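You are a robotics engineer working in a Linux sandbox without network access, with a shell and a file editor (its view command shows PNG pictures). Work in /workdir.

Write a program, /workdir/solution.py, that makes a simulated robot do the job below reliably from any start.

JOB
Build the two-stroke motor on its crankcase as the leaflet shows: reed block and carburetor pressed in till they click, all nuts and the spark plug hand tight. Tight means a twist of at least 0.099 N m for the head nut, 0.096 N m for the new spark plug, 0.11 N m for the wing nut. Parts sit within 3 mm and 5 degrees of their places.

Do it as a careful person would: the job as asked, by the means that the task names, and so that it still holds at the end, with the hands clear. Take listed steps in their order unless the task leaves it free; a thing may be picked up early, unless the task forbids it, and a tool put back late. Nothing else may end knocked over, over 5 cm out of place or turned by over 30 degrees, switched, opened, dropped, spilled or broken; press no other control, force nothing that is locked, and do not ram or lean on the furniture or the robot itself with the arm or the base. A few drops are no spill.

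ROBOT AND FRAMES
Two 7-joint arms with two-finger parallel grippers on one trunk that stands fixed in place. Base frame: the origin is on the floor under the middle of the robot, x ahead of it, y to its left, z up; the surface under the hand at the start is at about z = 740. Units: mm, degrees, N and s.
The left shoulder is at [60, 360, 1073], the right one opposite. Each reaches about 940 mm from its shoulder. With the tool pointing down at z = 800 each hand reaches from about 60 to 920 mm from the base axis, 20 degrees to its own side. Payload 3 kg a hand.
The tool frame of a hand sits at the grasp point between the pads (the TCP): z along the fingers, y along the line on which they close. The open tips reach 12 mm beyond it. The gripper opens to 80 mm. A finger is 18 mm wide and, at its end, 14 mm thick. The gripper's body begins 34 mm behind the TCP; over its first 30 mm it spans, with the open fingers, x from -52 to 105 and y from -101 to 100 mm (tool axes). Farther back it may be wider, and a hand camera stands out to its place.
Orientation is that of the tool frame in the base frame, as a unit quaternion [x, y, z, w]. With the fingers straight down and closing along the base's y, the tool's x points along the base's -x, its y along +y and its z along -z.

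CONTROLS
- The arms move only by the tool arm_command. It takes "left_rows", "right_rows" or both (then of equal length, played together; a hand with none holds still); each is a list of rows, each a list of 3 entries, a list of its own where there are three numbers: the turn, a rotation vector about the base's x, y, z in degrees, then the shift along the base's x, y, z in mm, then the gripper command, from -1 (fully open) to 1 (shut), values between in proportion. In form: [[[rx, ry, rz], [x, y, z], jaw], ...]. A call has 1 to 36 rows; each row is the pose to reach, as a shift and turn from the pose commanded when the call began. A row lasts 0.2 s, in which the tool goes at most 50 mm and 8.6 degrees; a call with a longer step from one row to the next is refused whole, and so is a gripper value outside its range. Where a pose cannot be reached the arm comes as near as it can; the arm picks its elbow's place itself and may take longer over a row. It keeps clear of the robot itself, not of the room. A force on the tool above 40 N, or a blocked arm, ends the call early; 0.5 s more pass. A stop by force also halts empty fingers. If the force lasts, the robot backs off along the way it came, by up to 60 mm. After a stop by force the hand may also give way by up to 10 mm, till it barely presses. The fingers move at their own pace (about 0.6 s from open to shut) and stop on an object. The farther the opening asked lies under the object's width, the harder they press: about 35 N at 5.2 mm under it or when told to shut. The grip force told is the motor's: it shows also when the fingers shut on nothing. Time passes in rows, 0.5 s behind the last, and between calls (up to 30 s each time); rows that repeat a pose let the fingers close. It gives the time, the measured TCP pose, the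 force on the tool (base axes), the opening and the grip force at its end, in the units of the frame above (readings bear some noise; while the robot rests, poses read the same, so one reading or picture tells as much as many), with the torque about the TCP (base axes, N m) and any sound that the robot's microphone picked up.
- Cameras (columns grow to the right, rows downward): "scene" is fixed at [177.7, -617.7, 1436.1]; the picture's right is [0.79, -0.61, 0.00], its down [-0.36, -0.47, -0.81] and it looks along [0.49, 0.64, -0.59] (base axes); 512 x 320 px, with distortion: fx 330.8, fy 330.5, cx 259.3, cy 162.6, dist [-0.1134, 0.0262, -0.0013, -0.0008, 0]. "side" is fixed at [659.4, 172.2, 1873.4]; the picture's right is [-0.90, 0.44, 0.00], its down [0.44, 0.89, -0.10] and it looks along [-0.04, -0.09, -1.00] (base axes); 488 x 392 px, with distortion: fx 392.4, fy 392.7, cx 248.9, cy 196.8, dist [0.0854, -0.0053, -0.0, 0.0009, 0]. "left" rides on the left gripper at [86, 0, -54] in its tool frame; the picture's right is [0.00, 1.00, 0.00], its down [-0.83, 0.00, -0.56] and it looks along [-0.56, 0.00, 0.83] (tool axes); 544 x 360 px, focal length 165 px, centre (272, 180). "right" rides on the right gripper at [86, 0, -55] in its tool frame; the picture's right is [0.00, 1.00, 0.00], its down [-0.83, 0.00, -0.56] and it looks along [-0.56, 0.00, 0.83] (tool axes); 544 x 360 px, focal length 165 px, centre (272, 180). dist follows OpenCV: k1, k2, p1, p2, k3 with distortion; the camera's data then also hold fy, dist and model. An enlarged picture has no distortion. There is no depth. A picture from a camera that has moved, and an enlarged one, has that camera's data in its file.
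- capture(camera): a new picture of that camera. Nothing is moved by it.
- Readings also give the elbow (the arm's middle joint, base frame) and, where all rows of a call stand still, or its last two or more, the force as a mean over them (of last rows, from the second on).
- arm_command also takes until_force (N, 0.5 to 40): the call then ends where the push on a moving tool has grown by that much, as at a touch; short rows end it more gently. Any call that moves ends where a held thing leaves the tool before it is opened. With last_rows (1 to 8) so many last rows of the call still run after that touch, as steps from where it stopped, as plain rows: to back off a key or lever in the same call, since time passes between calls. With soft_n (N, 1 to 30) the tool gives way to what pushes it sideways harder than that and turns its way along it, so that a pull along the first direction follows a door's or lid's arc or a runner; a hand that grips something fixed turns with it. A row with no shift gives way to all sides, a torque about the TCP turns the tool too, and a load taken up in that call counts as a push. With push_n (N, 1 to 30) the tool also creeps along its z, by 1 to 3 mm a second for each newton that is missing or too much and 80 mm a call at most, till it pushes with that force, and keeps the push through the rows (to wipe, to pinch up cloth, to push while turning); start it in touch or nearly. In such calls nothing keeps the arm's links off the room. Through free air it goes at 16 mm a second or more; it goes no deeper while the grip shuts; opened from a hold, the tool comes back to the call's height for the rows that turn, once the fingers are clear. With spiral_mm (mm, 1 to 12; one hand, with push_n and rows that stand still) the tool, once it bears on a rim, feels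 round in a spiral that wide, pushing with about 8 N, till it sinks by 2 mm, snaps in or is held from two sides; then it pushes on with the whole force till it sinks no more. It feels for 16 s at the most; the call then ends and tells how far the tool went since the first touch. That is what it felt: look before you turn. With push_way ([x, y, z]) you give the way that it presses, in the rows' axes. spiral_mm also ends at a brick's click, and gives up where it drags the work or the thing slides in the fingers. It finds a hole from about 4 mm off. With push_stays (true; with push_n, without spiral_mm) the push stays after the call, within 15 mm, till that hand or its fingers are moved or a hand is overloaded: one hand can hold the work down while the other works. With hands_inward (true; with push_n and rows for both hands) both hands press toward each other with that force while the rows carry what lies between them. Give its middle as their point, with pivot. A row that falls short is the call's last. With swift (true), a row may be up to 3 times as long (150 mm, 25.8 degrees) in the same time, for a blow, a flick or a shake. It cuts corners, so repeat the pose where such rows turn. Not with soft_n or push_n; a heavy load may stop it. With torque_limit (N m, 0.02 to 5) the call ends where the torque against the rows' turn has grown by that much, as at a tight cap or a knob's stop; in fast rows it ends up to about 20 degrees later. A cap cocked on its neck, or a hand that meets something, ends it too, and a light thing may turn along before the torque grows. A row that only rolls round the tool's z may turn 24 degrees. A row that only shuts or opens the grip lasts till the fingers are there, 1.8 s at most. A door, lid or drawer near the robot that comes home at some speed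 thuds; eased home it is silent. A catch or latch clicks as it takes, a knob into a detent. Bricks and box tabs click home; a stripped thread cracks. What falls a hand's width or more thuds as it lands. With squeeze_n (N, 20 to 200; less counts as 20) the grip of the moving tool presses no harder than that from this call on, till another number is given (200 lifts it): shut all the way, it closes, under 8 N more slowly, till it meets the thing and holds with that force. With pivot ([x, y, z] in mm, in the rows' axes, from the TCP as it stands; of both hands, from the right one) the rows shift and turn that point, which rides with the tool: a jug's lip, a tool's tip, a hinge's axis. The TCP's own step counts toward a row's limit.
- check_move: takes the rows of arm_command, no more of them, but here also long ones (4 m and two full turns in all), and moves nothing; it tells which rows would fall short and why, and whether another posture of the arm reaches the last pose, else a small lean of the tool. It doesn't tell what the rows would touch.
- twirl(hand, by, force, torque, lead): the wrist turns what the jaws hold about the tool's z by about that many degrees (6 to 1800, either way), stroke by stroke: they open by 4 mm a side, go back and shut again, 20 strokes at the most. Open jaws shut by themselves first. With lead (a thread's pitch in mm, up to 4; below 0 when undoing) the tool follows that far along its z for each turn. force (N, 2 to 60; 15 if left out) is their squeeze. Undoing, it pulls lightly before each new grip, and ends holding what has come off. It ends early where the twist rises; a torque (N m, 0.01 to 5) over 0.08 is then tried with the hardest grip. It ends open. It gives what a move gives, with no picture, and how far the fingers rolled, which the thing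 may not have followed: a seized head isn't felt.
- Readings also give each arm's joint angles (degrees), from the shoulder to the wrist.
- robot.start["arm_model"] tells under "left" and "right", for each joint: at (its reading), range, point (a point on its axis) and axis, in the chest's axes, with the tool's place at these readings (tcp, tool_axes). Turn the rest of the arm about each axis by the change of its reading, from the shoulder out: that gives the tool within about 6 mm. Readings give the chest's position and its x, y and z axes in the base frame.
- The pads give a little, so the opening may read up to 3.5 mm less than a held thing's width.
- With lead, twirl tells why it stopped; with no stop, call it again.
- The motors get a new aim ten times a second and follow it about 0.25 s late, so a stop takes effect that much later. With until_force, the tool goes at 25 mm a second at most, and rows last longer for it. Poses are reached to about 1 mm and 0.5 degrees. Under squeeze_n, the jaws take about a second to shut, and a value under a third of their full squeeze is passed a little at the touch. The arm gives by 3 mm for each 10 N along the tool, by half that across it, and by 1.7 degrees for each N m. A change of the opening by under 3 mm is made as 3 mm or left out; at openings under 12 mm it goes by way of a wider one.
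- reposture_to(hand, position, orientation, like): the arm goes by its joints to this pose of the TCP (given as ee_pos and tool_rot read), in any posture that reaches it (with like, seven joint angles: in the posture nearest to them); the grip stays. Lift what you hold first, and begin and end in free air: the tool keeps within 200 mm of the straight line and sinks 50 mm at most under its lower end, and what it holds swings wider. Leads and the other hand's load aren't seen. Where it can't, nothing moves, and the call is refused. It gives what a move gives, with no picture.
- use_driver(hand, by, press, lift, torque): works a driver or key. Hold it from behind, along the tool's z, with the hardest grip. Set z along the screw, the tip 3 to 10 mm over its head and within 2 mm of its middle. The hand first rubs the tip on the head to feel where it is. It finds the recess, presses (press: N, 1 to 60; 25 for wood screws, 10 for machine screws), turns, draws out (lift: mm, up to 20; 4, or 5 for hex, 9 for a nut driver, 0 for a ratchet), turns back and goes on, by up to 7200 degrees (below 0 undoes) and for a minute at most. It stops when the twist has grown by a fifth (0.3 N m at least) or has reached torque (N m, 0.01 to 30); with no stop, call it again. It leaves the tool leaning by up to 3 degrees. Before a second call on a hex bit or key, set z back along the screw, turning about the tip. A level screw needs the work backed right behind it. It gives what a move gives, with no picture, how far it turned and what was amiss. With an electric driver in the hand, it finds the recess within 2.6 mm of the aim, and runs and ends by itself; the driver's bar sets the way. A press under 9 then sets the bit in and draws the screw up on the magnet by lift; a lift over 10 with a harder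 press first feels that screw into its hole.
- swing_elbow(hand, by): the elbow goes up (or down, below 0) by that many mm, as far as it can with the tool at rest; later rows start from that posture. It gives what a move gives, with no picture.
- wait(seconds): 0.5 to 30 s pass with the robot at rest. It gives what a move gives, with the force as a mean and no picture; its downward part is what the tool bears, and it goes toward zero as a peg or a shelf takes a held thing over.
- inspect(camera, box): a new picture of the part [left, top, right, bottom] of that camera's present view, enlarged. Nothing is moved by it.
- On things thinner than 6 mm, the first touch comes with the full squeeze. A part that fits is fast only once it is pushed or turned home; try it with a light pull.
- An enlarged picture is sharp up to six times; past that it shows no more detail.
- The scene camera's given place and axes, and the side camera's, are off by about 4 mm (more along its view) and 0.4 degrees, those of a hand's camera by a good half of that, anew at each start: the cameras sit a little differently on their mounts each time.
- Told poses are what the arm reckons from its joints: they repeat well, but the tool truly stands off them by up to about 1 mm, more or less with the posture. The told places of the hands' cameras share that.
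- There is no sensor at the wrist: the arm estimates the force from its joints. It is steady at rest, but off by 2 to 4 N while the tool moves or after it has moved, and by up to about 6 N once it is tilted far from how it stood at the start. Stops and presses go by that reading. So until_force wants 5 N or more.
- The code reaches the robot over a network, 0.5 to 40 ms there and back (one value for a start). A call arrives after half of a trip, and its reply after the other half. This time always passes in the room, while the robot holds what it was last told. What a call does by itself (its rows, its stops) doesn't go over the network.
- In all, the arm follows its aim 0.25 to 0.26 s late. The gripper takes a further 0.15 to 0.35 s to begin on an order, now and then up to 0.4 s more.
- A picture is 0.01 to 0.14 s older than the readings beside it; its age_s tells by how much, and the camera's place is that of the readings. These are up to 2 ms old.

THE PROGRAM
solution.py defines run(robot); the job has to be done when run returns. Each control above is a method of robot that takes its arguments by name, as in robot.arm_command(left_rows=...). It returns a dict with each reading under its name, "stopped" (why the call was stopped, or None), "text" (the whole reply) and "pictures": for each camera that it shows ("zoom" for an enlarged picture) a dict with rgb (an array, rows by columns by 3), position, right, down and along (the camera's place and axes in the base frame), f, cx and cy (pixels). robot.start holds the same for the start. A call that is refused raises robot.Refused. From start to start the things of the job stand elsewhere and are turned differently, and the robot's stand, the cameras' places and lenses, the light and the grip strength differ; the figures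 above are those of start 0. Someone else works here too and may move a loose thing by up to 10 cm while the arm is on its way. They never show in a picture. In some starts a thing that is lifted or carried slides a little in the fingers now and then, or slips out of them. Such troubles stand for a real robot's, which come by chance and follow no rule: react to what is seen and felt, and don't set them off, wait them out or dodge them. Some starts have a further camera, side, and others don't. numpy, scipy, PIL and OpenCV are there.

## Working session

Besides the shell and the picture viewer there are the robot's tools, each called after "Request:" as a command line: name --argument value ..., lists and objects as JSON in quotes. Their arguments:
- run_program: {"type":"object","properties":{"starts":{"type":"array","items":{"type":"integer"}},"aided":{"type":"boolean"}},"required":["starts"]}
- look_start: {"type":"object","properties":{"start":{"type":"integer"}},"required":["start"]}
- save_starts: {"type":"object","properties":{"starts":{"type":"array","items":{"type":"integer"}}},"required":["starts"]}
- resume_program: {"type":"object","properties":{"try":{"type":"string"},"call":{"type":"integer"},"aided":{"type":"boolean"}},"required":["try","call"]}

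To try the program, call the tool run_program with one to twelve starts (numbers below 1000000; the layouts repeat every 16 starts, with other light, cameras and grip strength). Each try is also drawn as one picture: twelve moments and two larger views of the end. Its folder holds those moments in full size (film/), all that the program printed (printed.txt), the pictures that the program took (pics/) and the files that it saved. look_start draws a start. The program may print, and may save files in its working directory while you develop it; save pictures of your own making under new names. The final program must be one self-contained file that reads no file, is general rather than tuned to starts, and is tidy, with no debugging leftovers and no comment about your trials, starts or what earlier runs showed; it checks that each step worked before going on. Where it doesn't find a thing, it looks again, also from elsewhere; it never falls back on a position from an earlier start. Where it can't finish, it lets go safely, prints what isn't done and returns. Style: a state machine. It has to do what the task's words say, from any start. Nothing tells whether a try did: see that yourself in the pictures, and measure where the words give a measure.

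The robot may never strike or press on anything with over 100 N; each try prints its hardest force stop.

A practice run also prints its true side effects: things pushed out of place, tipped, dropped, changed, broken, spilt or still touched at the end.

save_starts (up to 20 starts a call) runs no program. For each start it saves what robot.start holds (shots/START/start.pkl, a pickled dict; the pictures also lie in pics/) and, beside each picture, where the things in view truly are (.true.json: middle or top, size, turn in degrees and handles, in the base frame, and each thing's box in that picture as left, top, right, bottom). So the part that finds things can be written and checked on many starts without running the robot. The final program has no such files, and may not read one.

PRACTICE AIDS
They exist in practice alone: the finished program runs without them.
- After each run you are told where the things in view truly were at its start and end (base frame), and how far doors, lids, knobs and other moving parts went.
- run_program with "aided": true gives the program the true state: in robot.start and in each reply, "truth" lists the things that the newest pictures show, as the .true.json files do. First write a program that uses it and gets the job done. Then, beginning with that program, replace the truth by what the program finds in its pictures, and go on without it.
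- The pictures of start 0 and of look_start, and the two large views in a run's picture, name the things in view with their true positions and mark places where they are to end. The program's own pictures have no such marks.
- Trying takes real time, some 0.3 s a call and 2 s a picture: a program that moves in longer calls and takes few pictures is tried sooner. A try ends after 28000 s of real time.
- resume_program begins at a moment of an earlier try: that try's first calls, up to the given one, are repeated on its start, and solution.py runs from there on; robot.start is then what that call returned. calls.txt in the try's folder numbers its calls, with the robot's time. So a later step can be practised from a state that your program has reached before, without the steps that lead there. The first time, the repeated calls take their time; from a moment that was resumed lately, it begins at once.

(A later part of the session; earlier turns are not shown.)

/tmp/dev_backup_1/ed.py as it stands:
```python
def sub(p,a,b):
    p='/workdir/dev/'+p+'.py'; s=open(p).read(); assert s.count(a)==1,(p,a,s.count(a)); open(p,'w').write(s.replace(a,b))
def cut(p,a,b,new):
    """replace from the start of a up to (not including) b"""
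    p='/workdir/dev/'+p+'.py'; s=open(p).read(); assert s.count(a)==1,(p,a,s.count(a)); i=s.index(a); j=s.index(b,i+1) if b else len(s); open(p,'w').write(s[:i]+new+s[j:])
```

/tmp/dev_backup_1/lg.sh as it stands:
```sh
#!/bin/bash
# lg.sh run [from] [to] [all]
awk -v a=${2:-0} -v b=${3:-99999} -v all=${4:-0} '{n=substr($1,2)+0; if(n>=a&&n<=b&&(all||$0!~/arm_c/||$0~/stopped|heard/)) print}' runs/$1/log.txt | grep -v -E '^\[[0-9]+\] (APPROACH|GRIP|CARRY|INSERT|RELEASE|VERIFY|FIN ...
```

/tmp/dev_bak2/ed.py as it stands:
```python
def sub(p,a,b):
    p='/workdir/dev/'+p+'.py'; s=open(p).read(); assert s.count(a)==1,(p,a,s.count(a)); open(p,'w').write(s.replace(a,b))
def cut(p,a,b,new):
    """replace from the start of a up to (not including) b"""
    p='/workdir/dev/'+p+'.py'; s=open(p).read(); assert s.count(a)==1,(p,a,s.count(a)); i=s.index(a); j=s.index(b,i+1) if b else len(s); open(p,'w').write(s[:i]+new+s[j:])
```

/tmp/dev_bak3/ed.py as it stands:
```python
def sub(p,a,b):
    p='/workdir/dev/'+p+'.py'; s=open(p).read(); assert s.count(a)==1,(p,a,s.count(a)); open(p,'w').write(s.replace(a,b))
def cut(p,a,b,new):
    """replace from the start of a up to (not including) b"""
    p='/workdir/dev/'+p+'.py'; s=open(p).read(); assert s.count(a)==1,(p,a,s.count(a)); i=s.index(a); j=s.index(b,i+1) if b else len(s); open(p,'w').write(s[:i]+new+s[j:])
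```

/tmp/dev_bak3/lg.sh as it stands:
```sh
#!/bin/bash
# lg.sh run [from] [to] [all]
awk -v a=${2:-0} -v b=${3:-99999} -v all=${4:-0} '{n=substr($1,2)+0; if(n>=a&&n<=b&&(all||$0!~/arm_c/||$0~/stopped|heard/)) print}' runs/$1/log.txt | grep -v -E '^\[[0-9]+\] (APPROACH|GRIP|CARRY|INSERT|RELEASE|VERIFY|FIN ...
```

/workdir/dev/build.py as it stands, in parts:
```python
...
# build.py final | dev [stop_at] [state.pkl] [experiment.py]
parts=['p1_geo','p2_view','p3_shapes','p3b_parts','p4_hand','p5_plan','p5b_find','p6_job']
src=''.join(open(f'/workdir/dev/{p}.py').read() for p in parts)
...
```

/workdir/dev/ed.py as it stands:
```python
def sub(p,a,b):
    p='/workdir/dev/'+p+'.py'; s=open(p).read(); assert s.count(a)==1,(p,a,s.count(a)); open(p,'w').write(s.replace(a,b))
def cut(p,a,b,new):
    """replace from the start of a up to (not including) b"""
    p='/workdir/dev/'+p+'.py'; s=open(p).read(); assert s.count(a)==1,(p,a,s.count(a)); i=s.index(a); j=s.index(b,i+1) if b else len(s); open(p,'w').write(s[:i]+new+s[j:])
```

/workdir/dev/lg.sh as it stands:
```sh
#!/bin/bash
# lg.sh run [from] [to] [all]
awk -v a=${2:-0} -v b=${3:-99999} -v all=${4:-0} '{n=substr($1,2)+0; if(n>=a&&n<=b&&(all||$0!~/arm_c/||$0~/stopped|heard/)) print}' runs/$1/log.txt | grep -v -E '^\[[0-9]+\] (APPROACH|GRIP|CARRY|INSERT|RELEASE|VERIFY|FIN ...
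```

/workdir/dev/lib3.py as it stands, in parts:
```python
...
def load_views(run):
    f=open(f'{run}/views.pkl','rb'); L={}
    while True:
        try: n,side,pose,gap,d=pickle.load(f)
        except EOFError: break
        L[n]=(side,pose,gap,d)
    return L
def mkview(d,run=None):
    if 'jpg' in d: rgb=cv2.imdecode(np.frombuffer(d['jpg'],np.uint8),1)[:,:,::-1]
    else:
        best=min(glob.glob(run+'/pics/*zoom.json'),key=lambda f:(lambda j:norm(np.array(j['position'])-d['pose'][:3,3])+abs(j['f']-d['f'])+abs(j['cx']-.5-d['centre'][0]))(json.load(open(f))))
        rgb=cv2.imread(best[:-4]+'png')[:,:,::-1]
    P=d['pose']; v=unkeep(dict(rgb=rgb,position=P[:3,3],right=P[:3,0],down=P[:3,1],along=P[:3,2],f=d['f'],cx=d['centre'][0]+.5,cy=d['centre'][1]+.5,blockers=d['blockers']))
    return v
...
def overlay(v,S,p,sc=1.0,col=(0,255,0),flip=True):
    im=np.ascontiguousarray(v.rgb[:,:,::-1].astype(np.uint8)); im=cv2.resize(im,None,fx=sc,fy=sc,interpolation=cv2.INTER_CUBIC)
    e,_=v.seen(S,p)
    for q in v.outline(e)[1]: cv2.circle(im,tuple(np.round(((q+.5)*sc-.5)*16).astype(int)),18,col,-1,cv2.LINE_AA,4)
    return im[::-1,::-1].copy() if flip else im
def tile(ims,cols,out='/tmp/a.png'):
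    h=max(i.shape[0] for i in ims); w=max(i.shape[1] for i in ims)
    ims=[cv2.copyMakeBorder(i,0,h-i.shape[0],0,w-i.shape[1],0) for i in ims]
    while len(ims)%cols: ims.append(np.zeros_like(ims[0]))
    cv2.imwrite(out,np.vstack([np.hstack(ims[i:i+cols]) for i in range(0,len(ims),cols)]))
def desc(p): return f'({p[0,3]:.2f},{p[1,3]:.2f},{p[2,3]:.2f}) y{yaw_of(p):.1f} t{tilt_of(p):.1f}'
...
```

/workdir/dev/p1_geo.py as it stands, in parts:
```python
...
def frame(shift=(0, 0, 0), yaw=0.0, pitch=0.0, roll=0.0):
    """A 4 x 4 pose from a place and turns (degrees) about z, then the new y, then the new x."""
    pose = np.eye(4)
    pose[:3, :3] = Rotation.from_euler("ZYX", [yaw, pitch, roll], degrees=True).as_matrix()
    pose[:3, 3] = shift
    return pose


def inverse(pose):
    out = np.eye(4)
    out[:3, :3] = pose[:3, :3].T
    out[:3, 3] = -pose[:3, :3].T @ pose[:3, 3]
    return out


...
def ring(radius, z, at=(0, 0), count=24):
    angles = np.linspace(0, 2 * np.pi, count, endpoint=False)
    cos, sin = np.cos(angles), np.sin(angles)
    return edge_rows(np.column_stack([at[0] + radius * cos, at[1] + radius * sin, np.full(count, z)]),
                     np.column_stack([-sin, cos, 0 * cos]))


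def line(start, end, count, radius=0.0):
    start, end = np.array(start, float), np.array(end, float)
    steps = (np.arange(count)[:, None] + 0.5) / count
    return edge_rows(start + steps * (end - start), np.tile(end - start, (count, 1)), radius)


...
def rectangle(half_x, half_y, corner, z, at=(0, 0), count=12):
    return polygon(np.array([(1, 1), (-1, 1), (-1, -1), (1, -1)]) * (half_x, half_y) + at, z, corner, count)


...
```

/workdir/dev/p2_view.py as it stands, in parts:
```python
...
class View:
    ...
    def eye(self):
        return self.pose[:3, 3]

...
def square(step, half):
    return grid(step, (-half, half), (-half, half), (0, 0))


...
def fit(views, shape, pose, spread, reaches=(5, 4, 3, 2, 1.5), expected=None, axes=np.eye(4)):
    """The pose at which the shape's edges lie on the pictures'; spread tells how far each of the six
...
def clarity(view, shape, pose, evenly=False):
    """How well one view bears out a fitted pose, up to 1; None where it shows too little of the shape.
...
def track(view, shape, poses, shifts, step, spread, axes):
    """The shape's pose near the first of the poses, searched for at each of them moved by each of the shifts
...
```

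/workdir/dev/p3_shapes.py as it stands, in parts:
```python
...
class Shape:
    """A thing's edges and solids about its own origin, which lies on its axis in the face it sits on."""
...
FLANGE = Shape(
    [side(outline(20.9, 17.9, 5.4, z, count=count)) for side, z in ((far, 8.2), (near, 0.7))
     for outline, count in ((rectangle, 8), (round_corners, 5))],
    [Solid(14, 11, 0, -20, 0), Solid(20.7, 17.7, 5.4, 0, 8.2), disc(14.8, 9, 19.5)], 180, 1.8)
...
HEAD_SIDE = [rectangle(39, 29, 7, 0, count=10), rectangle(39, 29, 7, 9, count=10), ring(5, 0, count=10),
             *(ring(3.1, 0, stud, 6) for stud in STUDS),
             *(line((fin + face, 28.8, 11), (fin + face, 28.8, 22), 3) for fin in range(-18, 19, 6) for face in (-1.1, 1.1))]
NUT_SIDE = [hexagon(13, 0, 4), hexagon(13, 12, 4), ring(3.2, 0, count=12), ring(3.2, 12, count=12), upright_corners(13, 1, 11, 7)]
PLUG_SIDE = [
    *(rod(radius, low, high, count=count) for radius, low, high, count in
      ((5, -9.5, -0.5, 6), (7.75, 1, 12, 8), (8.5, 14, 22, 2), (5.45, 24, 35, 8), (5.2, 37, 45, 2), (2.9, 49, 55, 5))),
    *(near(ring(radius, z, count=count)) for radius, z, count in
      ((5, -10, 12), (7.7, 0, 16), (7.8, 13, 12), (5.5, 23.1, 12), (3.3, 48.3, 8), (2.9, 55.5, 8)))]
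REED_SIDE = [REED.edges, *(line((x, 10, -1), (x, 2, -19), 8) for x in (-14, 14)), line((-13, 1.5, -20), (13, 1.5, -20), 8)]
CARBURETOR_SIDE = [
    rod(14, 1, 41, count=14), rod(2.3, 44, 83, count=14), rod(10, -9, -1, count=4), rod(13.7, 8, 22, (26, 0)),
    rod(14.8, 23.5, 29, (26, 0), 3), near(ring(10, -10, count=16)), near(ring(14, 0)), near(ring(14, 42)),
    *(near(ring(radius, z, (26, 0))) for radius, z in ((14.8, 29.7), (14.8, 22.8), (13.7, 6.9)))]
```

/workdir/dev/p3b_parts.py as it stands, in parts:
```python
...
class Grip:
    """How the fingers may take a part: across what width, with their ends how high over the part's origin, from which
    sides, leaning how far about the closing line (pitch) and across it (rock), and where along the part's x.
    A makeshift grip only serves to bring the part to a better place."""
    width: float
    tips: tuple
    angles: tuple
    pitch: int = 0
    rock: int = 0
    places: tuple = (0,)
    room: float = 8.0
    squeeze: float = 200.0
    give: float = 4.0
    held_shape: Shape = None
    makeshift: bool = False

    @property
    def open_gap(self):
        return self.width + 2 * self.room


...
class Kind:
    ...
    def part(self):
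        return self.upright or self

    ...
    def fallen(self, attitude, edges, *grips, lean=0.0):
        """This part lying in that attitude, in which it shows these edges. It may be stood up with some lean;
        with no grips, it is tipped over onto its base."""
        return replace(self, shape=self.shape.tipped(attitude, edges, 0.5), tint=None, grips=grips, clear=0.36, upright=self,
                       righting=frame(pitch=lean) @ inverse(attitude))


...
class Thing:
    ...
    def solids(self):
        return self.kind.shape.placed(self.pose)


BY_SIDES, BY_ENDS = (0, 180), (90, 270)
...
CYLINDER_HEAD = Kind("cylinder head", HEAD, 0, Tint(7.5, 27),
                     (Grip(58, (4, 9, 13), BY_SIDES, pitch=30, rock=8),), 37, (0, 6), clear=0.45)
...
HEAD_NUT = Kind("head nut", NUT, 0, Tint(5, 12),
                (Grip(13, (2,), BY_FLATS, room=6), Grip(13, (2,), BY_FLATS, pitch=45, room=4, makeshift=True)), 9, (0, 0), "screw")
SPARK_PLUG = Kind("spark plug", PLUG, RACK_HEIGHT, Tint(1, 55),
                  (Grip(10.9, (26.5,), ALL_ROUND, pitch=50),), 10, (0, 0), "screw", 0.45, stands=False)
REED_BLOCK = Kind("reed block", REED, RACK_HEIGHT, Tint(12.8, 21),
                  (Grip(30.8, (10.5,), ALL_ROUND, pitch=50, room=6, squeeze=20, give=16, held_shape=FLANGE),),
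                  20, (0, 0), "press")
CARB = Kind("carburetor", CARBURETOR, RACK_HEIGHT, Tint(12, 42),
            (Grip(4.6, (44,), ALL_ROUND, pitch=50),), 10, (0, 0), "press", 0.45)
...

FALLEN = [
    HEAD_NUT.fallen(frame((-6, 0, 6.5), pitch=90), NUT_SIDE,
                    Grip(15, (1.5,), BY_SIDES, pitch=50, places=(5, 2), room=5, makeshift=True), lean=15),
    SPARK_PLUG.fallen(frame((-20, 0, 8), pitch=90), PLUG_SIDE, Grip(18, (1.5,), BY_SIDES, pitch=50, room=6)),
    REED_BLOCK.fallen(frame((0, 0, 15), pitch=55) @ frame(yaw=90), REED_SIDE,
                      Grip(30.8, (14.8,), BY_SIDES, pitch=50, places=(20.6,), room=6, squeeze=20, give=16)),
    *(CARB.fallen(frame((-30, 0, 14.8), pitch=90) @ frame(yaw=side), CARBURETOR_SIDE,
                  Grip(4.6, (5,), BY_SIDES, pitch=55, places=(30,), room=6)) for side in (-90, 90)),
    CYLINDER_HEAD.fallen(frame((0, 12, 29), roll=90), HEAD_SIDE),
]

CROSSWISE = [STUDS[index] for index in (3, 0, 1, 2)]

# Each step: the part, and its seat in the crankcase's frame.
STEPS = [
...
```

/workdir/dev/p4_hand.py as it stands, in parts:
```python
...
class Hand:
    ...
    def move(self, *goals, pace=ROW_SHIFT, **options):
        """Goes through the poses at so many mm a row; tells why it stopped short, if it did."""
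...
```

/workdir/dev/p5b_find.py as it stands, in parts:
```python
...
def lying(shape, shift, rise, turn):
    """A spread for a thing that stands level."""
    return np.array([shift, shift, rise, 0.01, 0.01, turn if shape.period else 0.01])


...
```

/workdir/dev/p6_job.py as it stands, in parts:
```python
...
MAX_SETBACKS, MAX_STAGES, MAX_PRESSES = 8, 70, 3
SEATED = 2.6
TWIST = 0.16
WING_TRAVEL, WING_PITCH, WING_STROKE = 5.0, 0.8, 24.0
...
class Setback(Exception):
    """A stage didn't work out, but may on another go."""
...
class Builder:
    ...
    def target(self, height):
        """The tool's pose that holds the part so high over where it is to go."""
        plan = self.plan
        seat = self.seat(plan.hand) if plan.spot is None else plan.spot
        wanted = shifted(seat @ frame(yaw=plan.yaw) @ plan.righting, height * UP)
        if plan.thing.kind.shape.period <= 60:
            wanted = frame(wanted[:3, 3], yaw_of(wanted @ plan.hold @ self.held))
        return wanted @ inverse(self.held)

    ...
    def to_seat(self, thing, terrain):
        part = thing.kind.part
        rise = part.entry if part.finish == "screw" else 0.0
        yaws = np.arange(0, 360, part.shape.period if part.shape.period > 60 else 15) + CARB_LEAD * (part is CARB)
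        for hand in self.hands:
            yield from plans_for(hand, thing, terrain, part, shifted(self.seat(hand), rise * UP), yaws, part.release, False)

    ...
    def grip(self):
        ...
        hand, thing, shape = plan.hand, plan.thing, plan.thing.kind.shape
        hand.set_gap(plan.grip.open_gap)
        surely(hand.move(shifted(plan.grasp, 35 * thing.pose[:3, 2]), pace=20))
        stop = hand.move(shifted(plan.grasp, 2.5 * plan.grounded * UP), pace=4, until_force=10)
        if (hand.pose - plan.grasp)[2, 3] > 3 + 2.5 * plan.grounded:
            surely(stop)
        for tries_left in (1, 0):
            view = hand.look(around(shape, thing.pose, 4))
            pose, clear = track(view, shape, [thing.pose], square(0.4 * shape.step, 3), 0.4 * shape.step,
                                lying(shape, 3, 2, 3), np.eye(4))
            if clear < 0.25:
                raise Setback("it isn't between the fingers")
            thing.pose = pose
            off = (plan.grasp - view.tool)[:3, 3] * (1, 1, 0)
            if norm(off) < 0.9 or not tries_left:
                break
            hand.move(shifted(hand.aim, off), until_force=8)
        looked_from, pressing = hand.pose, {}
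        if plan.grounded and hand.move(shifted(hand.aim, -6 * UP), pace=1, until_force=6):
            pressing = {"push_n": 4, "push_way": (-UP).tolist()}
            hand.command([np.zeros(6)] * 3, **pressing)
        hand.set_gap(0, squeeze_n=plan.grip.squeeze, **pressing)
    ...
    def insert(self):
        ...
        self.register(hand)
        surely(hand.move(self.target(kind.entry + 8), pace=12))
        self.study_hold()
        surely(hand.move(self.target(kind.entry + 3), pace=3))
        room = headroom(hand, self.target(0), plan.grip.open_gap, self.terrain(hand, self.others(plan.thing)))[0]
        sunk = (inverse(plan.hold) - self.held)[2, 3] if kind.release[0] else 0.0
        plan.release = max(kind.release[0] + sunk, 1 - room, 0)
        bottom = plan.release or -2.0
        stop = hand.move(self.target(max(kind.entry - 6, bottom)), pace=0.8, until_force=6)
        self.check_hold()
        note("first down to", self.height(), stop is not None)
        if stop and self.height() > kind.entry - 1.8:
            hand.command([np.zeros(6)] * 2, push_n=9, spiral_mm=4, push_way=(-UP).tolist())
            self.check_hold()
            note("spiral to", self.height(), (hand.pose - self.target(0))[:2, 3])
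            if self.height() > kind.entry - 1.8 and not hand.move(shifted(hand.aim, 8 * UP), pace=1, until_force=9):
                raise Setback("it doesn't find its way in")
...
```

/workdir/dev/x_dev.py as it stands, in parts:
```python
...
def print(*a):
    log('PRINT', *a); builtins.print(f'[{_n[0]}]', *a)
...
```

View /tmp/b.png

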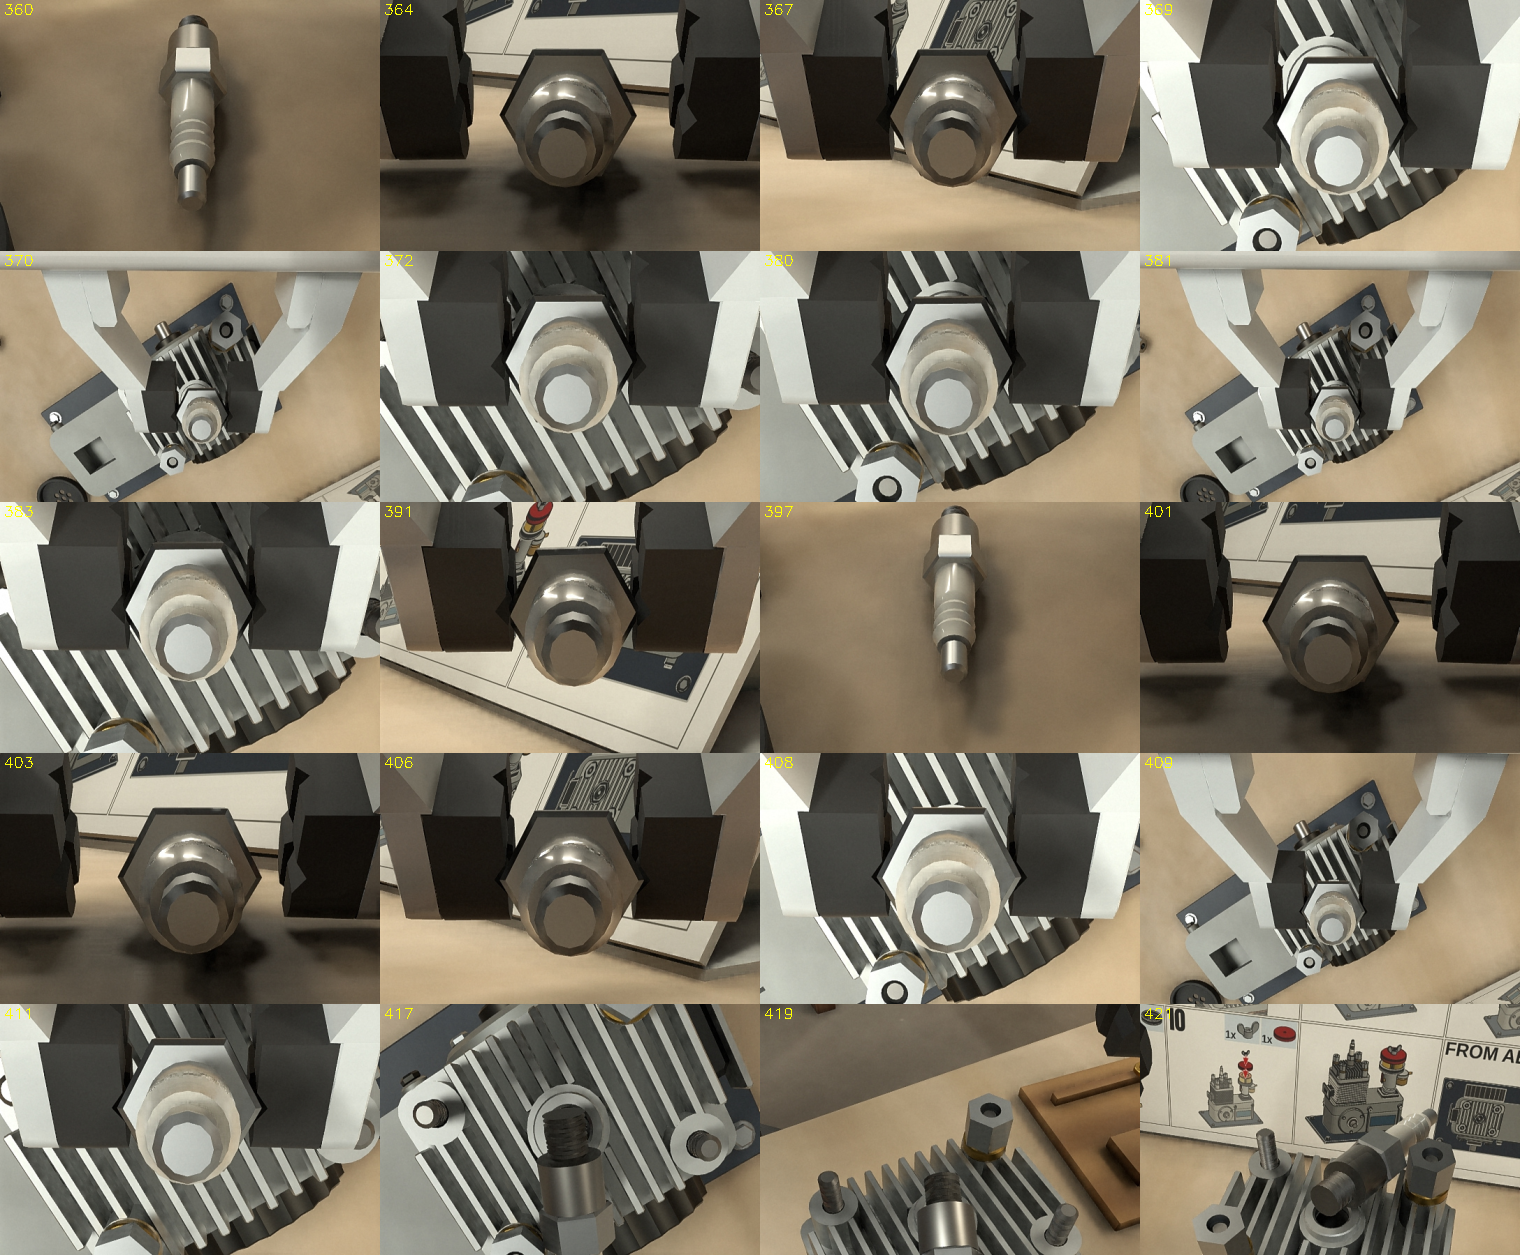

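```bash
cd /workdir; W=250 dev/lg.sh 056_start3 110 128 1 | cut -c1-240; ls runs/056_start3/pics | grep -v json | sed -n '/^12[0-9]/p' | head; cat dev/p2_view.py
```

```text
[110] fit 21 seen_on_guide GASKET (736.11,79.81,873.80) y-90.0 t0.4 moved [0.26 0.15 0.03 -0.35 -0.06 -0.02] [0.74]
[110] NOTE verify [-0.15 0.26 0.03] [-0.35 -0.06 -0.02] 0.74
[110] TRUTH ('base gasket', [735.0, 80.0, 821.0], -90.0, 0, [820.0, 822.0]) ('head gasket', [735.0, 80.0, 874.0], -90.0, 0, [874.0, 875.0])
[110] CHOOSE cylinder head 3
[110] plan left 2 (803.28,381.78,740.46) y50.7 t0.0 hold (0.00,0.00,16.00) y0.0 t0.0 rock 0.0 yaw 0.0 rel 0.0 spot False cylinder head -> cylinder head 58 
[111] arm_c l 22 [803.1, 382.2, 831.5] F [-1.2, -0.2, -0.4] M [0.11, -0.07, 0.09] gap 79.9 0.0 t 214.4 q [-13, 16, -16] 
[112] fit 22 approach HEAD (802.87,382.10,740.36) y50.8 t0.0 moved [0.55 0.32 -0.1 0. -0. 0.13] [0.69]
[113] arm_c l 1 [803.1, 382.3, 831.6] F [-1.3, -0.2, 0.0] M [0.11, -0.05, 0.08] gap 73.9 0.1 t 215.7 q [-13, 16, -16] 
[114] arm_c l 3 [802.7, 381.7, 790.9] F [-1.8, 0.6, 1.0] M [-0.05, -0.14, 0.17] gap 73.9 0.0 t 216.8 q [-12, 15, -16] 
[115] arm_c l 9 {'until_force': 10} [802.8, 382.6, 756.2] F [-1.1, 1.0, 0.5] M [-0.05, -0.03, 0.02] gap 73.9 0.0 t 219.2 q [-13, 15, -18] 
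[116] fit 23 grip HEAD (803.41,381.83,740.71) y50.8 t0.0 moved [0.54 -0.27 0.35 -0. -0. 0.03] [0.57]
[117] arm_c l 1 {'squeeze_n': 200.0} [803.3, 382.1, 756.4] F [-1.2, 1.1, 0.5] M [0.06, 0.0, -0.01] gap 58.1 32.4 t 220.9 q [-13, 15, -18] 
[117] NOTE before [0.37 -0.66 15.73] plan [0. 0. 16.]
[118] arm_c l 5 [803.3, 382.0, 781.8] F [-1.0, -1.0, -2.4] M [0.26, -0.22, 0.15] gap 58.1 32.0 t 222.4 q [-13, 16, -17] 
[119] fit 24 study_hold HEAD (803.01,381.94,765.61) y50.8 t0.1 moved [0.08 -0.04 -0.4 0.07 -0.14 0.01] [0.62]
[119] NOTE held [0.35 -0.08 16.14] slid [-0.02 -0.08 0.4 ] [0.06 -0.14 -0.01] 0.62
[120] arm_c l 25 [817.4, 338.3, 861.9] F [-3.1, 1.1, -3.3] M [0.27, -0.1, -0.19] gap 58.1 31.9 t 228.5 q [-6, 18, -69] 
[121] arm_c l 13 [825.0, 316.8, 849.6] F [-3.1, 2.1, -2.0] M [0.23, 0.14, -0.4] gap 0.0 24.0 t 231.8 q [4, 14, -86] heard: thud stopped in row 13 (left hand): the held thing left the tool
[121] PRINT cylinder head: stopped in row 13 (left hand): the held thing left the tool
[121] RECOVER cylinder head 3
[122] TRUTH ('head gasket', [735.0, 80.0, 874.0], -90.0, 0, [874.0, 875.0]) ('cylinder head', [900.0, 574.0, 754.0], -44.0, 177, [739.0, 770.0]) ('head washer', [620.0, 407.0, 760.0], -88.0, 0, [758.0, 762.0]) ('head washer', [622.0, 357.0,
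[123] TRUTH ('head gasket', [735.0, 80.0, 874.0], -90.0, 0, [874.0, 875.0]) ('cylinder head', [899.0, 574.0, 754.0], -44.0, 179, [740.0, 769.0]) ('head washer', [620.0, 407.0, 760.0], -88.0, 0, [758.0, 762.0]) ('head washer', [622.0, 357.0,
[124] arm_c l 4 [824.2, 316.8, 898.7] F [-2.7, 0.7, -1.6] M [0.32, -0.01, -0.03] gap 0.0 24.9 t 233.2 q [3, 14, -84] 
[124] CHOOSE cylinder head 3
[124] SEARCH cylinder head 3
[125] arm_c l 25 [818.8, 333.8, 1000.7] F [-1.1, 0.2, 0.5] M [0.08, 0.04, 0.19] gap 79.9 0.1 t 238.9 q [-8, 19, -25] 
[126] arm_c l 7 [817.5, 338.7, 999.6] F [-0.3, -0.4, -0.6] M [0.2, 0.06, 0.19] gap 79.9 0.0 t 240.8 q [-9, 18, -13] 
121_zoom.png
122_zoom.png
124_zoom.png


# ---------------------------------------------------------------- pictures

class View:
    """A hand camera's picture, its corrected pose and the edge fields that shapes are matched against."""

    def __init__(self, picture, correction, offset=0.0):
        axes = np.column_stack([picture["right"], picture["down"], picture["along"]])
        self.told = np.eye(4)
        self.told[:3, :3] = Rotation.from_matrix(axes).as_matrix()
        self.told[:3, 3] = np.asarray(picture["position"]) - offset
        self.pose = self.told @ correction
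        self.focal = float(picture["f"])
        self.centre = np.array([picture["cx"], picture["cy"]], float) - 0.5
        self.rgb = np.asarray(picture["rgb"], np.float32)[..., :3]
        self.size = np.array(self.rgb.shape[1::-1])
        self.blockers = []
        mix = np.array([[0.3, 0.5, 0.2], [1.2, -1.2, 0.0], [0.6, 0.6, -1.2]], np.float32)
        self.tones = cv2.GaussianBlur(np.log(self.rgb + 25) @ mix.T, (0, 0), 0.8)
        self.tones[..., 1:] = cv2.GaussianBlur(self.tones[..., 1:], (0, 0), 0.8)
        self.grain = float(np.median(np.linalg.norm(self.tones[:, 2:] - self.tones[:, :-2], axis=-1))) / 2 + 0.001
        self.fields = {}

    @property
    def eye(self):
        return self.pose[:3, 3]

    def project(self, points):
        local = apply(inverse(self.pose), points)
        return self.centre + self.focal * local[..., :2] / np.maximum(local[..., 2:], 1.0)

    def frames(self, points, border=4):
        pixels = self.project(points)
        return np.all((pixels > border) & (pixels < self.size - 1 - border), axis=-1)

    def unhidden(self, points, solids=()):
        seen = np.ones(len(points), bool)
        for solid in itertools.chain(solids, self.blockers):
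            if seen.any():
                seen[seen] = ~solid.hides(points[seen], self.eye)
        return seen

    def facing(self, edges):
        return edges[np.sum(edges[:, 6:9] * (self.eye - edges[:, :3]), axis=1) >= 0]

    def seen(self, shape, pose, framed=True):
        """The shape's edge samples that this view can show, and their share of those that face it."""
        edges = self.facing(moved_edges(shape.edges, pose))
        points = self.outline(edges)[0]
        keep = self.frames(points) if framed else np.ones(len(points), bool)
        keep[keep] = self.unhidden(points[keep], shape.placed(pose))
        return edges[keep], keep.mean()

    def outline(self, edges):
        """Where edge samples lie as seen from here: places, pixels and the edges' normals in the picture."""
        points, tangents, radius = edges[:, :3], edges[:, 3:6], edges[:, 9:]
        side = np.cross(tangents, points - self.eye)
        share = np.minimum(np.abs(radius) / np.maximum(np.linalg.norm(side, axis=1, keepdims=True), 1e-6), 0.9)
        toward = unit(np.cross(tangents, side))
        points = points + radius * np.sqrt(1 - share ** 2) * unit(side) + np.abs(radius) * share * toward
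        pixels = self.project(points)
        along = unit(self.project(points + 0.1 * tangents) - pixels)
        return points, pixels, np.column_stack([-along[:, 1], along[:, 0]])

    def field(self, blur):
        """Per pixel, how clearly an edge runs there and which way, as a complex number of the doubled angle."""
        if blur not in self.fields:
            self.fields[blur] = edge_field(self.tones, blur)
        return self.fields[blur]

    def colour(self, points):
        return sample(self.rgb, self.project(points)[None])[0]

    def nearest_edges(self, pixels, normals, reach):
        """For each sample the offset along its normal to the likeliest edge, and that edge's weight."""
        steps = np.arange(-2 * reach - 1.5, 2 * reach + 1.6, 0.5)
        along = np.column_stack([normals[:, 1], -normals[:, 0]])
        spots = pixels[:, None] + steps[None, :, None] * normals[:, None]
        profile = sum(sample(self.tones, spots + side * along[:, None]) for side in (-2, -1, 0, 1, 2)) / 5
        slope = np.linalg.norm(profile[:, 2:] - profile[:, :-2], axis=-1)
        before, middle, after = slope[:, :-2], slope[:, 1:-1], slope[:, 2:]
        peaks = np.where((middle >= before) & (middle > after), middle, 0)
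        best = np.argmax(np.sqrt(peaks) * np.exp(-0.5 * (steps[2:-2] / reach) ** 2), axis=1)
        a, b, c, peak = (values[np.arange(len(best)), best] for values in (before, middle, after, peaks))
        offset = steps[2:-2][best] + 0.25 * np.clip((a - c) / np.minimum(a - 2 * b + c, -1e-9), -2, 2)
        return offset, peak ** 2 / (peak ** 2 + (2.5 * self.grain + 0.004) ** 2)


def sample(image, pixels):
    pixels = np.clip(pixels, -1e4, 1e4).astype(np.float32)
    return cv2.remap(image, pixels[..., 0], pixels[..., 1], cv2.INTER_LINEAR, borderMode=cv2.BORDER_REPLICATE)


def edge_field(tones, blur):
    smooth = cv2.GaussianBlur(tones, (0, 0), 0.6 * blur)
    dx = cv2.Sobel(smooth, cv2.CV_32F, 1, 0, scale=0.125)
    dy = cv2.Sobel(smooth, cv2.CV_32F, 0, 1, scale=0.125)
    parts = np.stack([(dx * dx - dy * dy).sum(-1), (2 * dx * dy).sum(-1), (dx * dx + dy * dy).sum(-1)], -1)
    parts = cv2.GaussianBlur(parts, (0, 0), 0.6 * blur)
    floor = 6 * float(np.percentile(parts[..., 2], 35)) + (0.012 / blur) ** 2
    around = cv2.GaussianBlur(parts[..., 2], (0, 0), 2.5 * blur)
    return parts[..., :2] / (parts[..., 2:] + 0.35 * around[..., None] + floor)


def doubled(normals):
    return np.stack([normals[..., 0] ** 2 - normals[..., 1] ** 2, 2 * normals[..., 0] * normals[..., 1]], -1)


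# ---------------------------------------------------------------- matching shapes to pictures

def match(view, shape, pose, shifts, blur):
    """How well the picture bears out the shape's edges at the pose moved by each of the shifts (up to 1)."""
    edges, share = view.seen(shape, pose, framed=False)
    scores = np.zeros(len(shifts))
    if len(edges) < 8 or len(shifts) == 0:
        return scores
    points, _, normals = view.outline(edges)
    local = apply(inverse(view.pose), points).astype(np.float32)
    moves = (shifts @ view.pose[:3, :3]).astype(np.float32)
    wanted, field = doubled(normals).astype(np.float32), view.field(blur)

    def total(chosen, samples):
        x, y, z = (moves[chosen, None, axis] + local[None, samples, axis] for axis in range(3))
        scale = np.float32(view.focal) / np.maximum(z, 1)
        found = cv2.remap(field, x * scale + np.float32(view.centre[0]), y * scale + np.float32(view.centre[1]),
                          cv2.INTER_LINEAR)
        return found.reshape(len(found), -1) @ wanted[samples].ravel()

    chosen = np.arange(len(shifts))
    if len(shifts) > 400:
        chosen = np.argsort(-total(chosen, slice(0, None, max(1, len(edges) // 22))))[:200]
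    scores[chosen] = total(chosen, slice(None)) / len(edges)
    return scores * min(1.0, share / shape.usual_share)


def blur_for(view, place, step):
    pixels = step * view.focal / max(apply(inverse(view.pose), place)[2], 30.0)
    return min((1.2, 1.7, 2.4, 3.4, 4.8, 6.8), key=lambda blur: abs(math.log(blur / (0.7 * pixels))))


def grid(step, *spans):
    """Shifts at a spacing of `step` within the spans (low, high) along x, y and z."""
    marks = [np.arange(math.ceil(low / step), math.floor(high / step) + 1) * step for low, high in spans]
    return np.stack(np.meshgrid(*marks), -1).reshape(-1, 3).astype(float)


def square(step, half):
    return grid(step, (-half, half), (-half, half), (0, 0))


def turned(pose, yaw):
    return nudged(pose, np.array([0, 0, 0, 0, 0, math.radians(yaw)]))


def yaw_steps(shape, step, span=360.0):
    count = math.ceil(min(span, shape.period) / math.degrees(1.3 * step / shape.radius))
    return (np.arange(count) - count // 2) * min(span, shape.period) / count if shape.period else [0.0]


def peaks(view, shape, pose, half, step, span=360.0, count=1, ground=None):
    """The best matching poses within a square about the pose, level or raised by the ground, as (score, pose)."""
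    shifts, yaws = square(step, half), yaw_steps(shape, step, span)
    if ground:
        shifts[:, 2] = ground.rise(pose[:3, 3] + shifts)
        shifts = shifts[view.unhidden(pose[:3, 3] + shifts + 3 * UP)]
        view = copy.copy(view)
        view.blockers = []
    blur = blur_for(view, pose[:3, 3], step)
    scores = np.array([match(view, shape, turned(pose, yaw), shifts, blur) for yaw in yaws])
    best, found = scores.max(0), []
    for _ in range(min(count, len(shifts))):
        index = int(np.argmax(best))
        found.append((best[index], shifted(turned(pose, yaws[np.argmax(scores[:, index])]), shifts[index])))
        best = np.where(np.linalg.norm(shifts - shifts[index], axis=1) < max(0.5 * shape.radius, 6), -1, best)
    return found


def edge_equations(view, shape, pose, reach):
    """Linear equations that tie small changes of the shape's pose and of the camera's to the edges found."""
    edges, _ = view.seen(shape, pose)
    if len(edges) < 6:
        return np.zeros((0, 12)), np.zeros(0), np.zeros(0)
    points, pixels, normals = view.outline(edges)
    offsets, weights = view.nearest_edges(pixels, normals, reach)
    local = apply(inverse(view.pose), points)
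    by_local = np.column_stack([normals, -np.sum(normals * local[:, :2], axis=1) / local[:, 2]])
    by_local *= view.focal / local[:, 2:]
    by_outer = by_local @ view.pose[:3, :3].T
    rows = np.hstack([by_outer, np.cross(points - pose[:3, 3], by_outer), -by_local, -np.cross(local, by_local)])
    return rows, offsets, weights


def solve_robustly(rows, offsets, weights, stiffness, slack, scale):
    """Least squares that plays stray edges down, with springs that pull the unknowns toward `slack`."""
    step = np.zeros(len(slack))
    for _ in range(6):
        trust = weights / (1 + ((offsets - rows @ step) / scale) ** 2)
        weighted = rows.T * trust
        step = np.linalg.solve(weighted @ rows + np.diag(stiffness), weighted @ offsets + stiffness * slack)
    return step


def springs(spread):
    return 1 / np.r_[spread[:3], np.radians(spread[3:])] ** 2


def pose_error(pose, goal):
    return np.r_[goal[:3, 3] - pose[:3, 3], np.radians(turn_between(pose, goal))]


def fit(views, shape, pose, spread, reaches=(5, 4, 3, 2, 1.5), expected=None, axes=np.eye(4)):
    """The pose at which the shape's edges lie on the pictures'; spread tells how far each of the six
    coordinates (mm, degrees, along the given axes) may stray from the expected pose."""
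    expected = pose if expected is None else expected
    basis = np.kron(np.eye(2), axes[:3, :3])
    for reach in reaches:
        rows, offsets, weights = map(np.concatenate, zip(*(edge_equations(view, shape, pose, reach) for view in views)))
        slack = pose_error(pose, expected) @ basis
        step = solve_robustly(rows[:, :6] @ basis, offsets, weights, springs(spread), slack, max(reach / 2.5, 0.6))
        pose = nudged(pose, basis @ step)
    return pose


def clarity(view, shape, pose, evenly=False):
    """How well one view bears out a fitted pose, up to 1; None where it shows too little of the shape.
    Evenly, the edges across the main direction count as much as those along it."""
    edges, share = view.seen(shape, pose)
    if share < 0.6 * shape.usual_share or len(edges) < 12:
        return None
    _, pixels, normals = view.outline(edges)
    ways = doubled(normals)
    fits = np.sum(sample(view.field(1.2), pixels[None])[0] * ways, axis=1)
    along = ways @ ways.mean(0) > 0
    weights = np.where(along, np.sum(~along) + 1, np.sum(along)) if evenly else None
    return float(np.average(fits, weights=weights))


def track(view, shape, poses, shifts, step, spread, axes):
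    """The shape's pose near the first of the poses, searched for at each of them moved by each of the shifts
    (along the axes), and how clearly the view shows it there."""
    shape, shifts = shape.as_shown(view, poses[0]), shifts @ axes[:3, :3].T
    blur = blur_for(view, poses[0][:3, 3], step)
    scores = np.array([match(view, shape, pose, shifts, blur) - 0.003 * norm(turn_between(poses[0], pose)) for pose in poses])
    scores -= 0.004 * np.linalg.norm(shifts, axis=1)
    starts = [shifted(poses[index], shifts[np.argmax(scores[index])]) for index in np.argsort(-scores.max(1))[:3]]
    found = [fit([view], shape, pose, spread, (2.5 * blur, 1.5 * blur, 4, 3, 2), poses[0], axes) for pose in starts + poses[:1]]
    return max(((pose, clarity(view, shape, pose) or 0.0) for pose in found),
               key=lambda seen: seen[1] - 0.006 * norm((seen[0] - poses[0])[:3, 3]))


def calibrate(views, shape, pose):
    """The camera's offset on its mount and the shape's pose that make views from all round agree."""
    correction, strays = np.eye(4), np.zeros((len(views), 3))
    stiffness = np.r_[springs(np.array([50, 50, 50, 0.05, 0.05, 20])), 4 * springs(np.array([2.5] * 3 + [0.25] * 3)),
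                      np.full(strays.size, 4 / 0.15 ** 2)]
    for reach in (10, 8, 6, 4, 3, 2, 1.5, 1.5):
        blocks = []
        for index, view in enumerate(views):
            rows, offsets, weights = edge_equations(view, shape, pose, reach)
            own = np.zeros((len(rows), strays.size))
            own[:, 3 * index:3 * index + 3] = -rows[:, :3]
            blocks.append((np.hstack([rows, own]), offsets, weights))
        slack = np.r_[np.zeros(3), np.cross(pose[:3, 2], UP), pose_error(correction, np.eye(4)), -strays.ravel()]
        step = solve_robustly(*map(np.concatenate, zip(*blocks)), stiffness, slack, max(reach / 2.5, 0.6))
        pose, correction = nudged(pose, step[:6]), correction @ nudged(np.eye(4), step[6:12])
        strays += step[12:].reshape(-1, 3)
        for view, stray in zip(views, strays):
            view.pose = shifted(view.told @ correction, stray)
    return correction, pose
```

```bash
cd /workdir; rm -rf /tmp/dev_bak4; mkdir /tmp/dev_bak4; cp dev/*.py /tmp/dev_bak4; cat dev/e3.py; cat /tmp/t32.py; grep -h -A1 "FORCED" runs/05[01]*/log.txt | grep TRUTH | grep -E "plug|reed|carb|wing|dish|cover|filter" | cut -c1-170 | head -40
```

```text
MODE='A'
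_all=list(STEPS); MAX_SETBACKS=3
if MODE=='A':
    _first=[0,1,2,3,4,5,8,9,12]; STOP_AT=9; DROPS={'base gasket':1,'head gasket':1,'cylinder':0.0,'cylinder head':0.0,'washer':1,'head nut':1,'spark plug':1}
else:
    _first=[13,14,15,16,17,18]; STOP_AT=6; DROPS={'reed block':1,'carburetor':1,'filter dish':1,'pleated filter':0.5,'filter cover':1,'wing nut':1}
STEPS[:]=[_all[i] for i in _first]+[s for i,s in enumerate(_all) if i not in _first]
_carry=Builder.carry; _dropped=set(); _rng=[]
def carry(self):
    plan=self.plan; hand=plan.hand; name=plan.thing.kind.part.name
    if not _rng: _rng.append(np.random.default_rng(int(abs(self.engine[hand][0,3])*1000)))
    rng=_rng[0]
    if len(self.fitted) not in _dropped and plan.spot is None:
        _dropped.add(len(self.fitted))
        if rng.random()<DROPS.get(name,0):
            goal=self.target(35+plan.thing.kind.entry); start=hand.pose
            dist=norm((goal-start)[:2,3]); share=rng.uniform(0.15,max(0.2,1-60/dist))
            top=shifted(start,(goal-start)[2,3]*UP)
            mid=hand.route(top,goal,100)[int(share*100)]
            self.travel(hand,mid)
            v=unit((goal-start)[:3,3]*(1,1,0))
            hand.asked_gap=80; hand.command([np.r_[v*6*k,0,0,0] for k in range(1,5)]); hand.set_gap(0)
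            hand.send('wait',seconds=1); hand.robot.capture(camera=hand.side)
            log('FORCED DROP',name,hand.pose[:3,3]); tr(self,name.split()[-1][:5])
            self.setbacks-=1
            raise Setback('dropped on purpose')
    return _carry(self)
carry.__name__='carry'
Builder.carry=carry
def give_up(self):
    kind=self.step[0]; log('SKIPPED',kind.name)
    if self.plan:
        h=self.plan.hand; self.held=None; h.move(h.within_reach(shifted(h.pose,60*UP),4)); h.set_gap(80)
        if self.plan.thing in self.loose and self.plan.thing.kind.part is kind: self.loose.remove(self.plan.thing)
    if kind in (BARREL,CYLINDER_HEAD,REED_BLOCK,CARB): return self.finish
    self.lost.pop(kind,None); self.fitted.append(Thing(kind,frame(self.step[1]))); self.stages=self.setbacks=self.searches=0; self.failed_plans=[]
    return self.choose
Builder.give_up=give_up
_tighten=Builder.tighten
Builder.run_down=lambda self: None
exec(open('/workdir/dev/lib3.py').read())
import glob
def note(*a): pass
for run in sys.argv[1:]:
    for n in sorted(int(f.split('_')[-1][:-4]) for f in glob.glob(f'/workdir/runs/{run}/state_*.pkl')):
        b=builder(run,n); t=time.time()
        if len(b.fitted)==19: continue
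        try: b.choose(); p=b.plan; print(n,p.thing.kind.name,p.hand.side,round(p.cost),desc(p.hold@frame(pitch=180)),p.yaw,p.grounded,p.spot is not None,round(time.time()-t,1))
        except Setback as e: print(n,e)
[854] TRUTH ('new spark plug', [869.0, -39.0, 748.0], -149.0, 90, [736.0, 760.0])
[541] TRUTH ('new spark plug', [855.0, -66.0, 748.0], 54.0, 90, [736.0, 760.0])
[701] TRUTH ('head nut', [711.0, 27.0, 826.0], -32.0, 0, [820.0, 832.0]) ('head nut', [709.0, -250.0, 746.0], -82.0, 0, [740.0, 752.0]) ('head nut', [643.0, -133.0, 746.0
[803] TRUTH ('new spark plug', [888.0, -85.0, 748.0], -109.0, 90, [740.0, 756.0])
```

```bash
cd /workdir; python - <<'E'
exec(open('/workdir/dev/ed.py').read())
cut('p3b_parts','FALLEN = [','CROSSWISE =','''FALLEN = [
    HEAD_NUT.fallen(frame((-6, 0, 6.5), pitch=90) @ frame(yaw=30), NUT_SIDE,
                    Grip(14.6, (1.5,), BY_SIDES, pitch=50, places=(5, 2), room=5, makeshift=True), lean=15),
    SPARK_PLUG.fallen(frame((-20, 0, 8), pitch=90), PLUG_SIDE,
                      Grip(10.4, (2.5,), BY_SIDES, pitch=50, places=(20,), room=6, blind=True)),
    *(REED_BLOCK.fallen(frame((0, 0, height), pitch=tilt) @ frame(yaw=side), REED_SIDE,
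                        Grip(30.8, (14.5,), BY_SIDES, pitch=50, places=(place,), room=6, squeeze=20, give=16, blind=True))
      for height, tilt, side, place in ((15, 55, 90, 20.6), (18.9, 66, 0, 22.8))),
    *(CARB.fallen(frame((-30, 0, 14.8), pitch=90) @ frame(yaw=side), CARBURETOR_SIDE,
                  Grip(4.6, (5,), BY_SIDES, pitch=55, places=(30,), room=6, blind=True)) for side in (-90, 90)),
    CYLINDER_HEAD.fallen(frame((0, 12, 29), roll=90), HEAD_SIDE),
]

''')
sub('p3b_parts','''    A makeshift grip only serves to bring the part to a better place."""''','''    A makeshift grip only serves to bring the part to a better place. In a blind one, the hand's camera can't judge
    where the part lies in the fingers."""''')
sub('p3b_parts','''    makeshift: bool = False
''','''    makeshift: bool = False
    blind: bool = False
''')
sub('p6_job','''        plan = self.plan
        shape = plan.grip.held_shape or plan.thing.kind.shape
''','''        plan = self.plan
        if plan.grip.blind:
            return
        shape = plan.grip.held_shape or plan.thing.kind.shape
''')
sub('p6_job','''            pose, clear = track(view, shape, [thing.pose], square(0.4 * shape.step, 3), 0.4 * shape.step,
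                                lying(shape, 3, 2, 3), np.eye(4))
            if clear < 0.25:
                raise Setback("it isn't between the fingers")
            thing.pose = pose
''','''            if not plan.grip.blind:
                pose, clear = track(view, shape, [thing.pose], square(0.4 * shape.step, 3), 0.4 * shape.step,
                                    lying(shape, 3, 2, 3), np.eye(4))
                if clear < 0.25:
                    raise Setback("it isn't between the fingers")
                thing.pose = pose
''')
sub('p6_job','rise = part.entry if part.finish == "screw" else 0.0','rise = part.entry - THREAD_LEAD if part.finish == "screw" else 0.0')
sub('p6_job','SEATED = 2.6\n','SEATED, THREAD_LEAD = 2.6, 4.5\n')
sub('p6_job','stop = hand.move(self.target(max(kind.entry - 6, bottom)), pace=0.8, until_force=6)','stop = hand.move(self.target(bottom if kind.finish == "screw" else max(kind.entry - 6, bottom)), pace=0.8, until_force=6)')
E
python dev/t22.py 056_start13 480 "reed block" 510,512,516 568 0 35 joint; cp /tmp/a.png /tmp/a1.png;  python dev/t22.py 056_start13 480 "reed block" 507,524 568 0 120; python dev/t22.py 056_start13 295 "head nut" 512,524,529 601 -69 22 joint; python dev/t22.py 056_start2 346 "head nut" 373 624 -4 120
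```

```text
[510, 512, 516] 10 [(0.38, 'F3', '(567.33,0.18,740.02) y115.4 t3.1'), (0.38, 'F3', '(567.30,0.19,740.00) y115.6 t3.2')]
[507] 8 [(0.62, 'F3', '(568.32,-1.97,739.79) y115.9 t0.0'), (0.62, 'F3', '(568.32,-1.96,739.79) y115.9 t0.0'), (0.62, 'F3', '(568.33,-1.96,739.79) y116.0 t0.0')]
[524] 9 [(0.66, 'F3', '(568.05,-1.62,739.79) y115.8 t0.0'), (0.66, 'F3', '(568.05,-1.61,739.79) y115.8 t0.0'), (0.66, 'F3', '(568.05,-1.62,739.79) y115.8 t0.0')]
[512, 524, 529] 2 [(0.6, 'F0', '(601.01,-68.61,740.63) y28.0 t1.0'), (0.6, 'F0', '(601.01,-68.61,740.63) y28.0 t1.1'), (0.6, 'F0', '(601.03,-68.61,740.60) y28.0 t1.1')]
[373] 2 [(0.63, 'F0', '(624.42,-3.59,740.00) y-167.8 t0.0'), (0.63, 'F0', '(624.42,-3.59,740.00) y-167.9 t0.0'), (0.63, 'F0', '(624.42,-3.59,740.00) y-167.8 t0.0')]
```

View /tmp/a1.png

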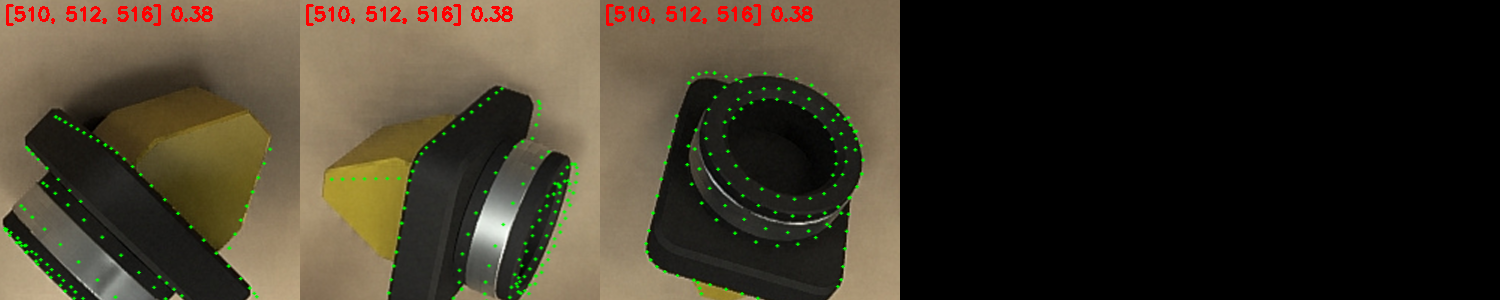

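```bash
cd /workdir; cat > /tmp/t44.py <<'E'
exec(open('/workdir/dev/lib3.py').read())
L=load_views('/workdir/runs/056_start13'); vs=[mkview(L[n][3]) for n in (510,512,516)]
att=frame((0,0,18.9),pitch=66)
def wedge(sec):
    cs=[np.array([(x*a,y*b,z) for a,b in ((1,1),(-1,1),(-1,-1),(1,-1))]) for x,y,z in sec]
    return [line(p[i],q[i],8) for p,q in zip(cs,cs[1:]) for i in range(4)]+[rectangle(sec[-1][0],sec[-1][1],0.5,sec[-1][2],count=5)]
base=[*(o(20.9,17.9,5.4,z,count=c) for z in (8.2,0.7) for o,c in ((rectangle,8),(round_corners,4))), ring(14.8,21,count=30), ring(11.5,21), ring(15.5,16.3), ring(15.5,11)]
S0=Shape(base,FLANGE.solids[1:],360,1.8,0.4)
p=frame((568.1,-1.7,739.8),115.8)@att
p=fit(vs,S0,p,np.array([3,3,3,5,5,5]),(8,6,4,3,2,1.5)); print(desc(p),[clarity(v,S0,p) for v in vs], desc(p@inverse(att)))
S=Shape(base+wedge(eval(sys.argv[1])),FLANGE.solids[1:],360,1.8,0.4)
tile([overlay(v,S,p,1.25,flip=False)[:450] for v in vs],3)
E
python /tmp/t44.py "[(14,11,0),(14,11,-4),(12,3,-20)]"
```

```text
(568.65,-0.95,759.00) y115.8 t65.5 [0.3339649518945107, 0.35516488153775616, 0.6106589899080008] (568.80,-0.67,740.10) y117.5 t1.0
```

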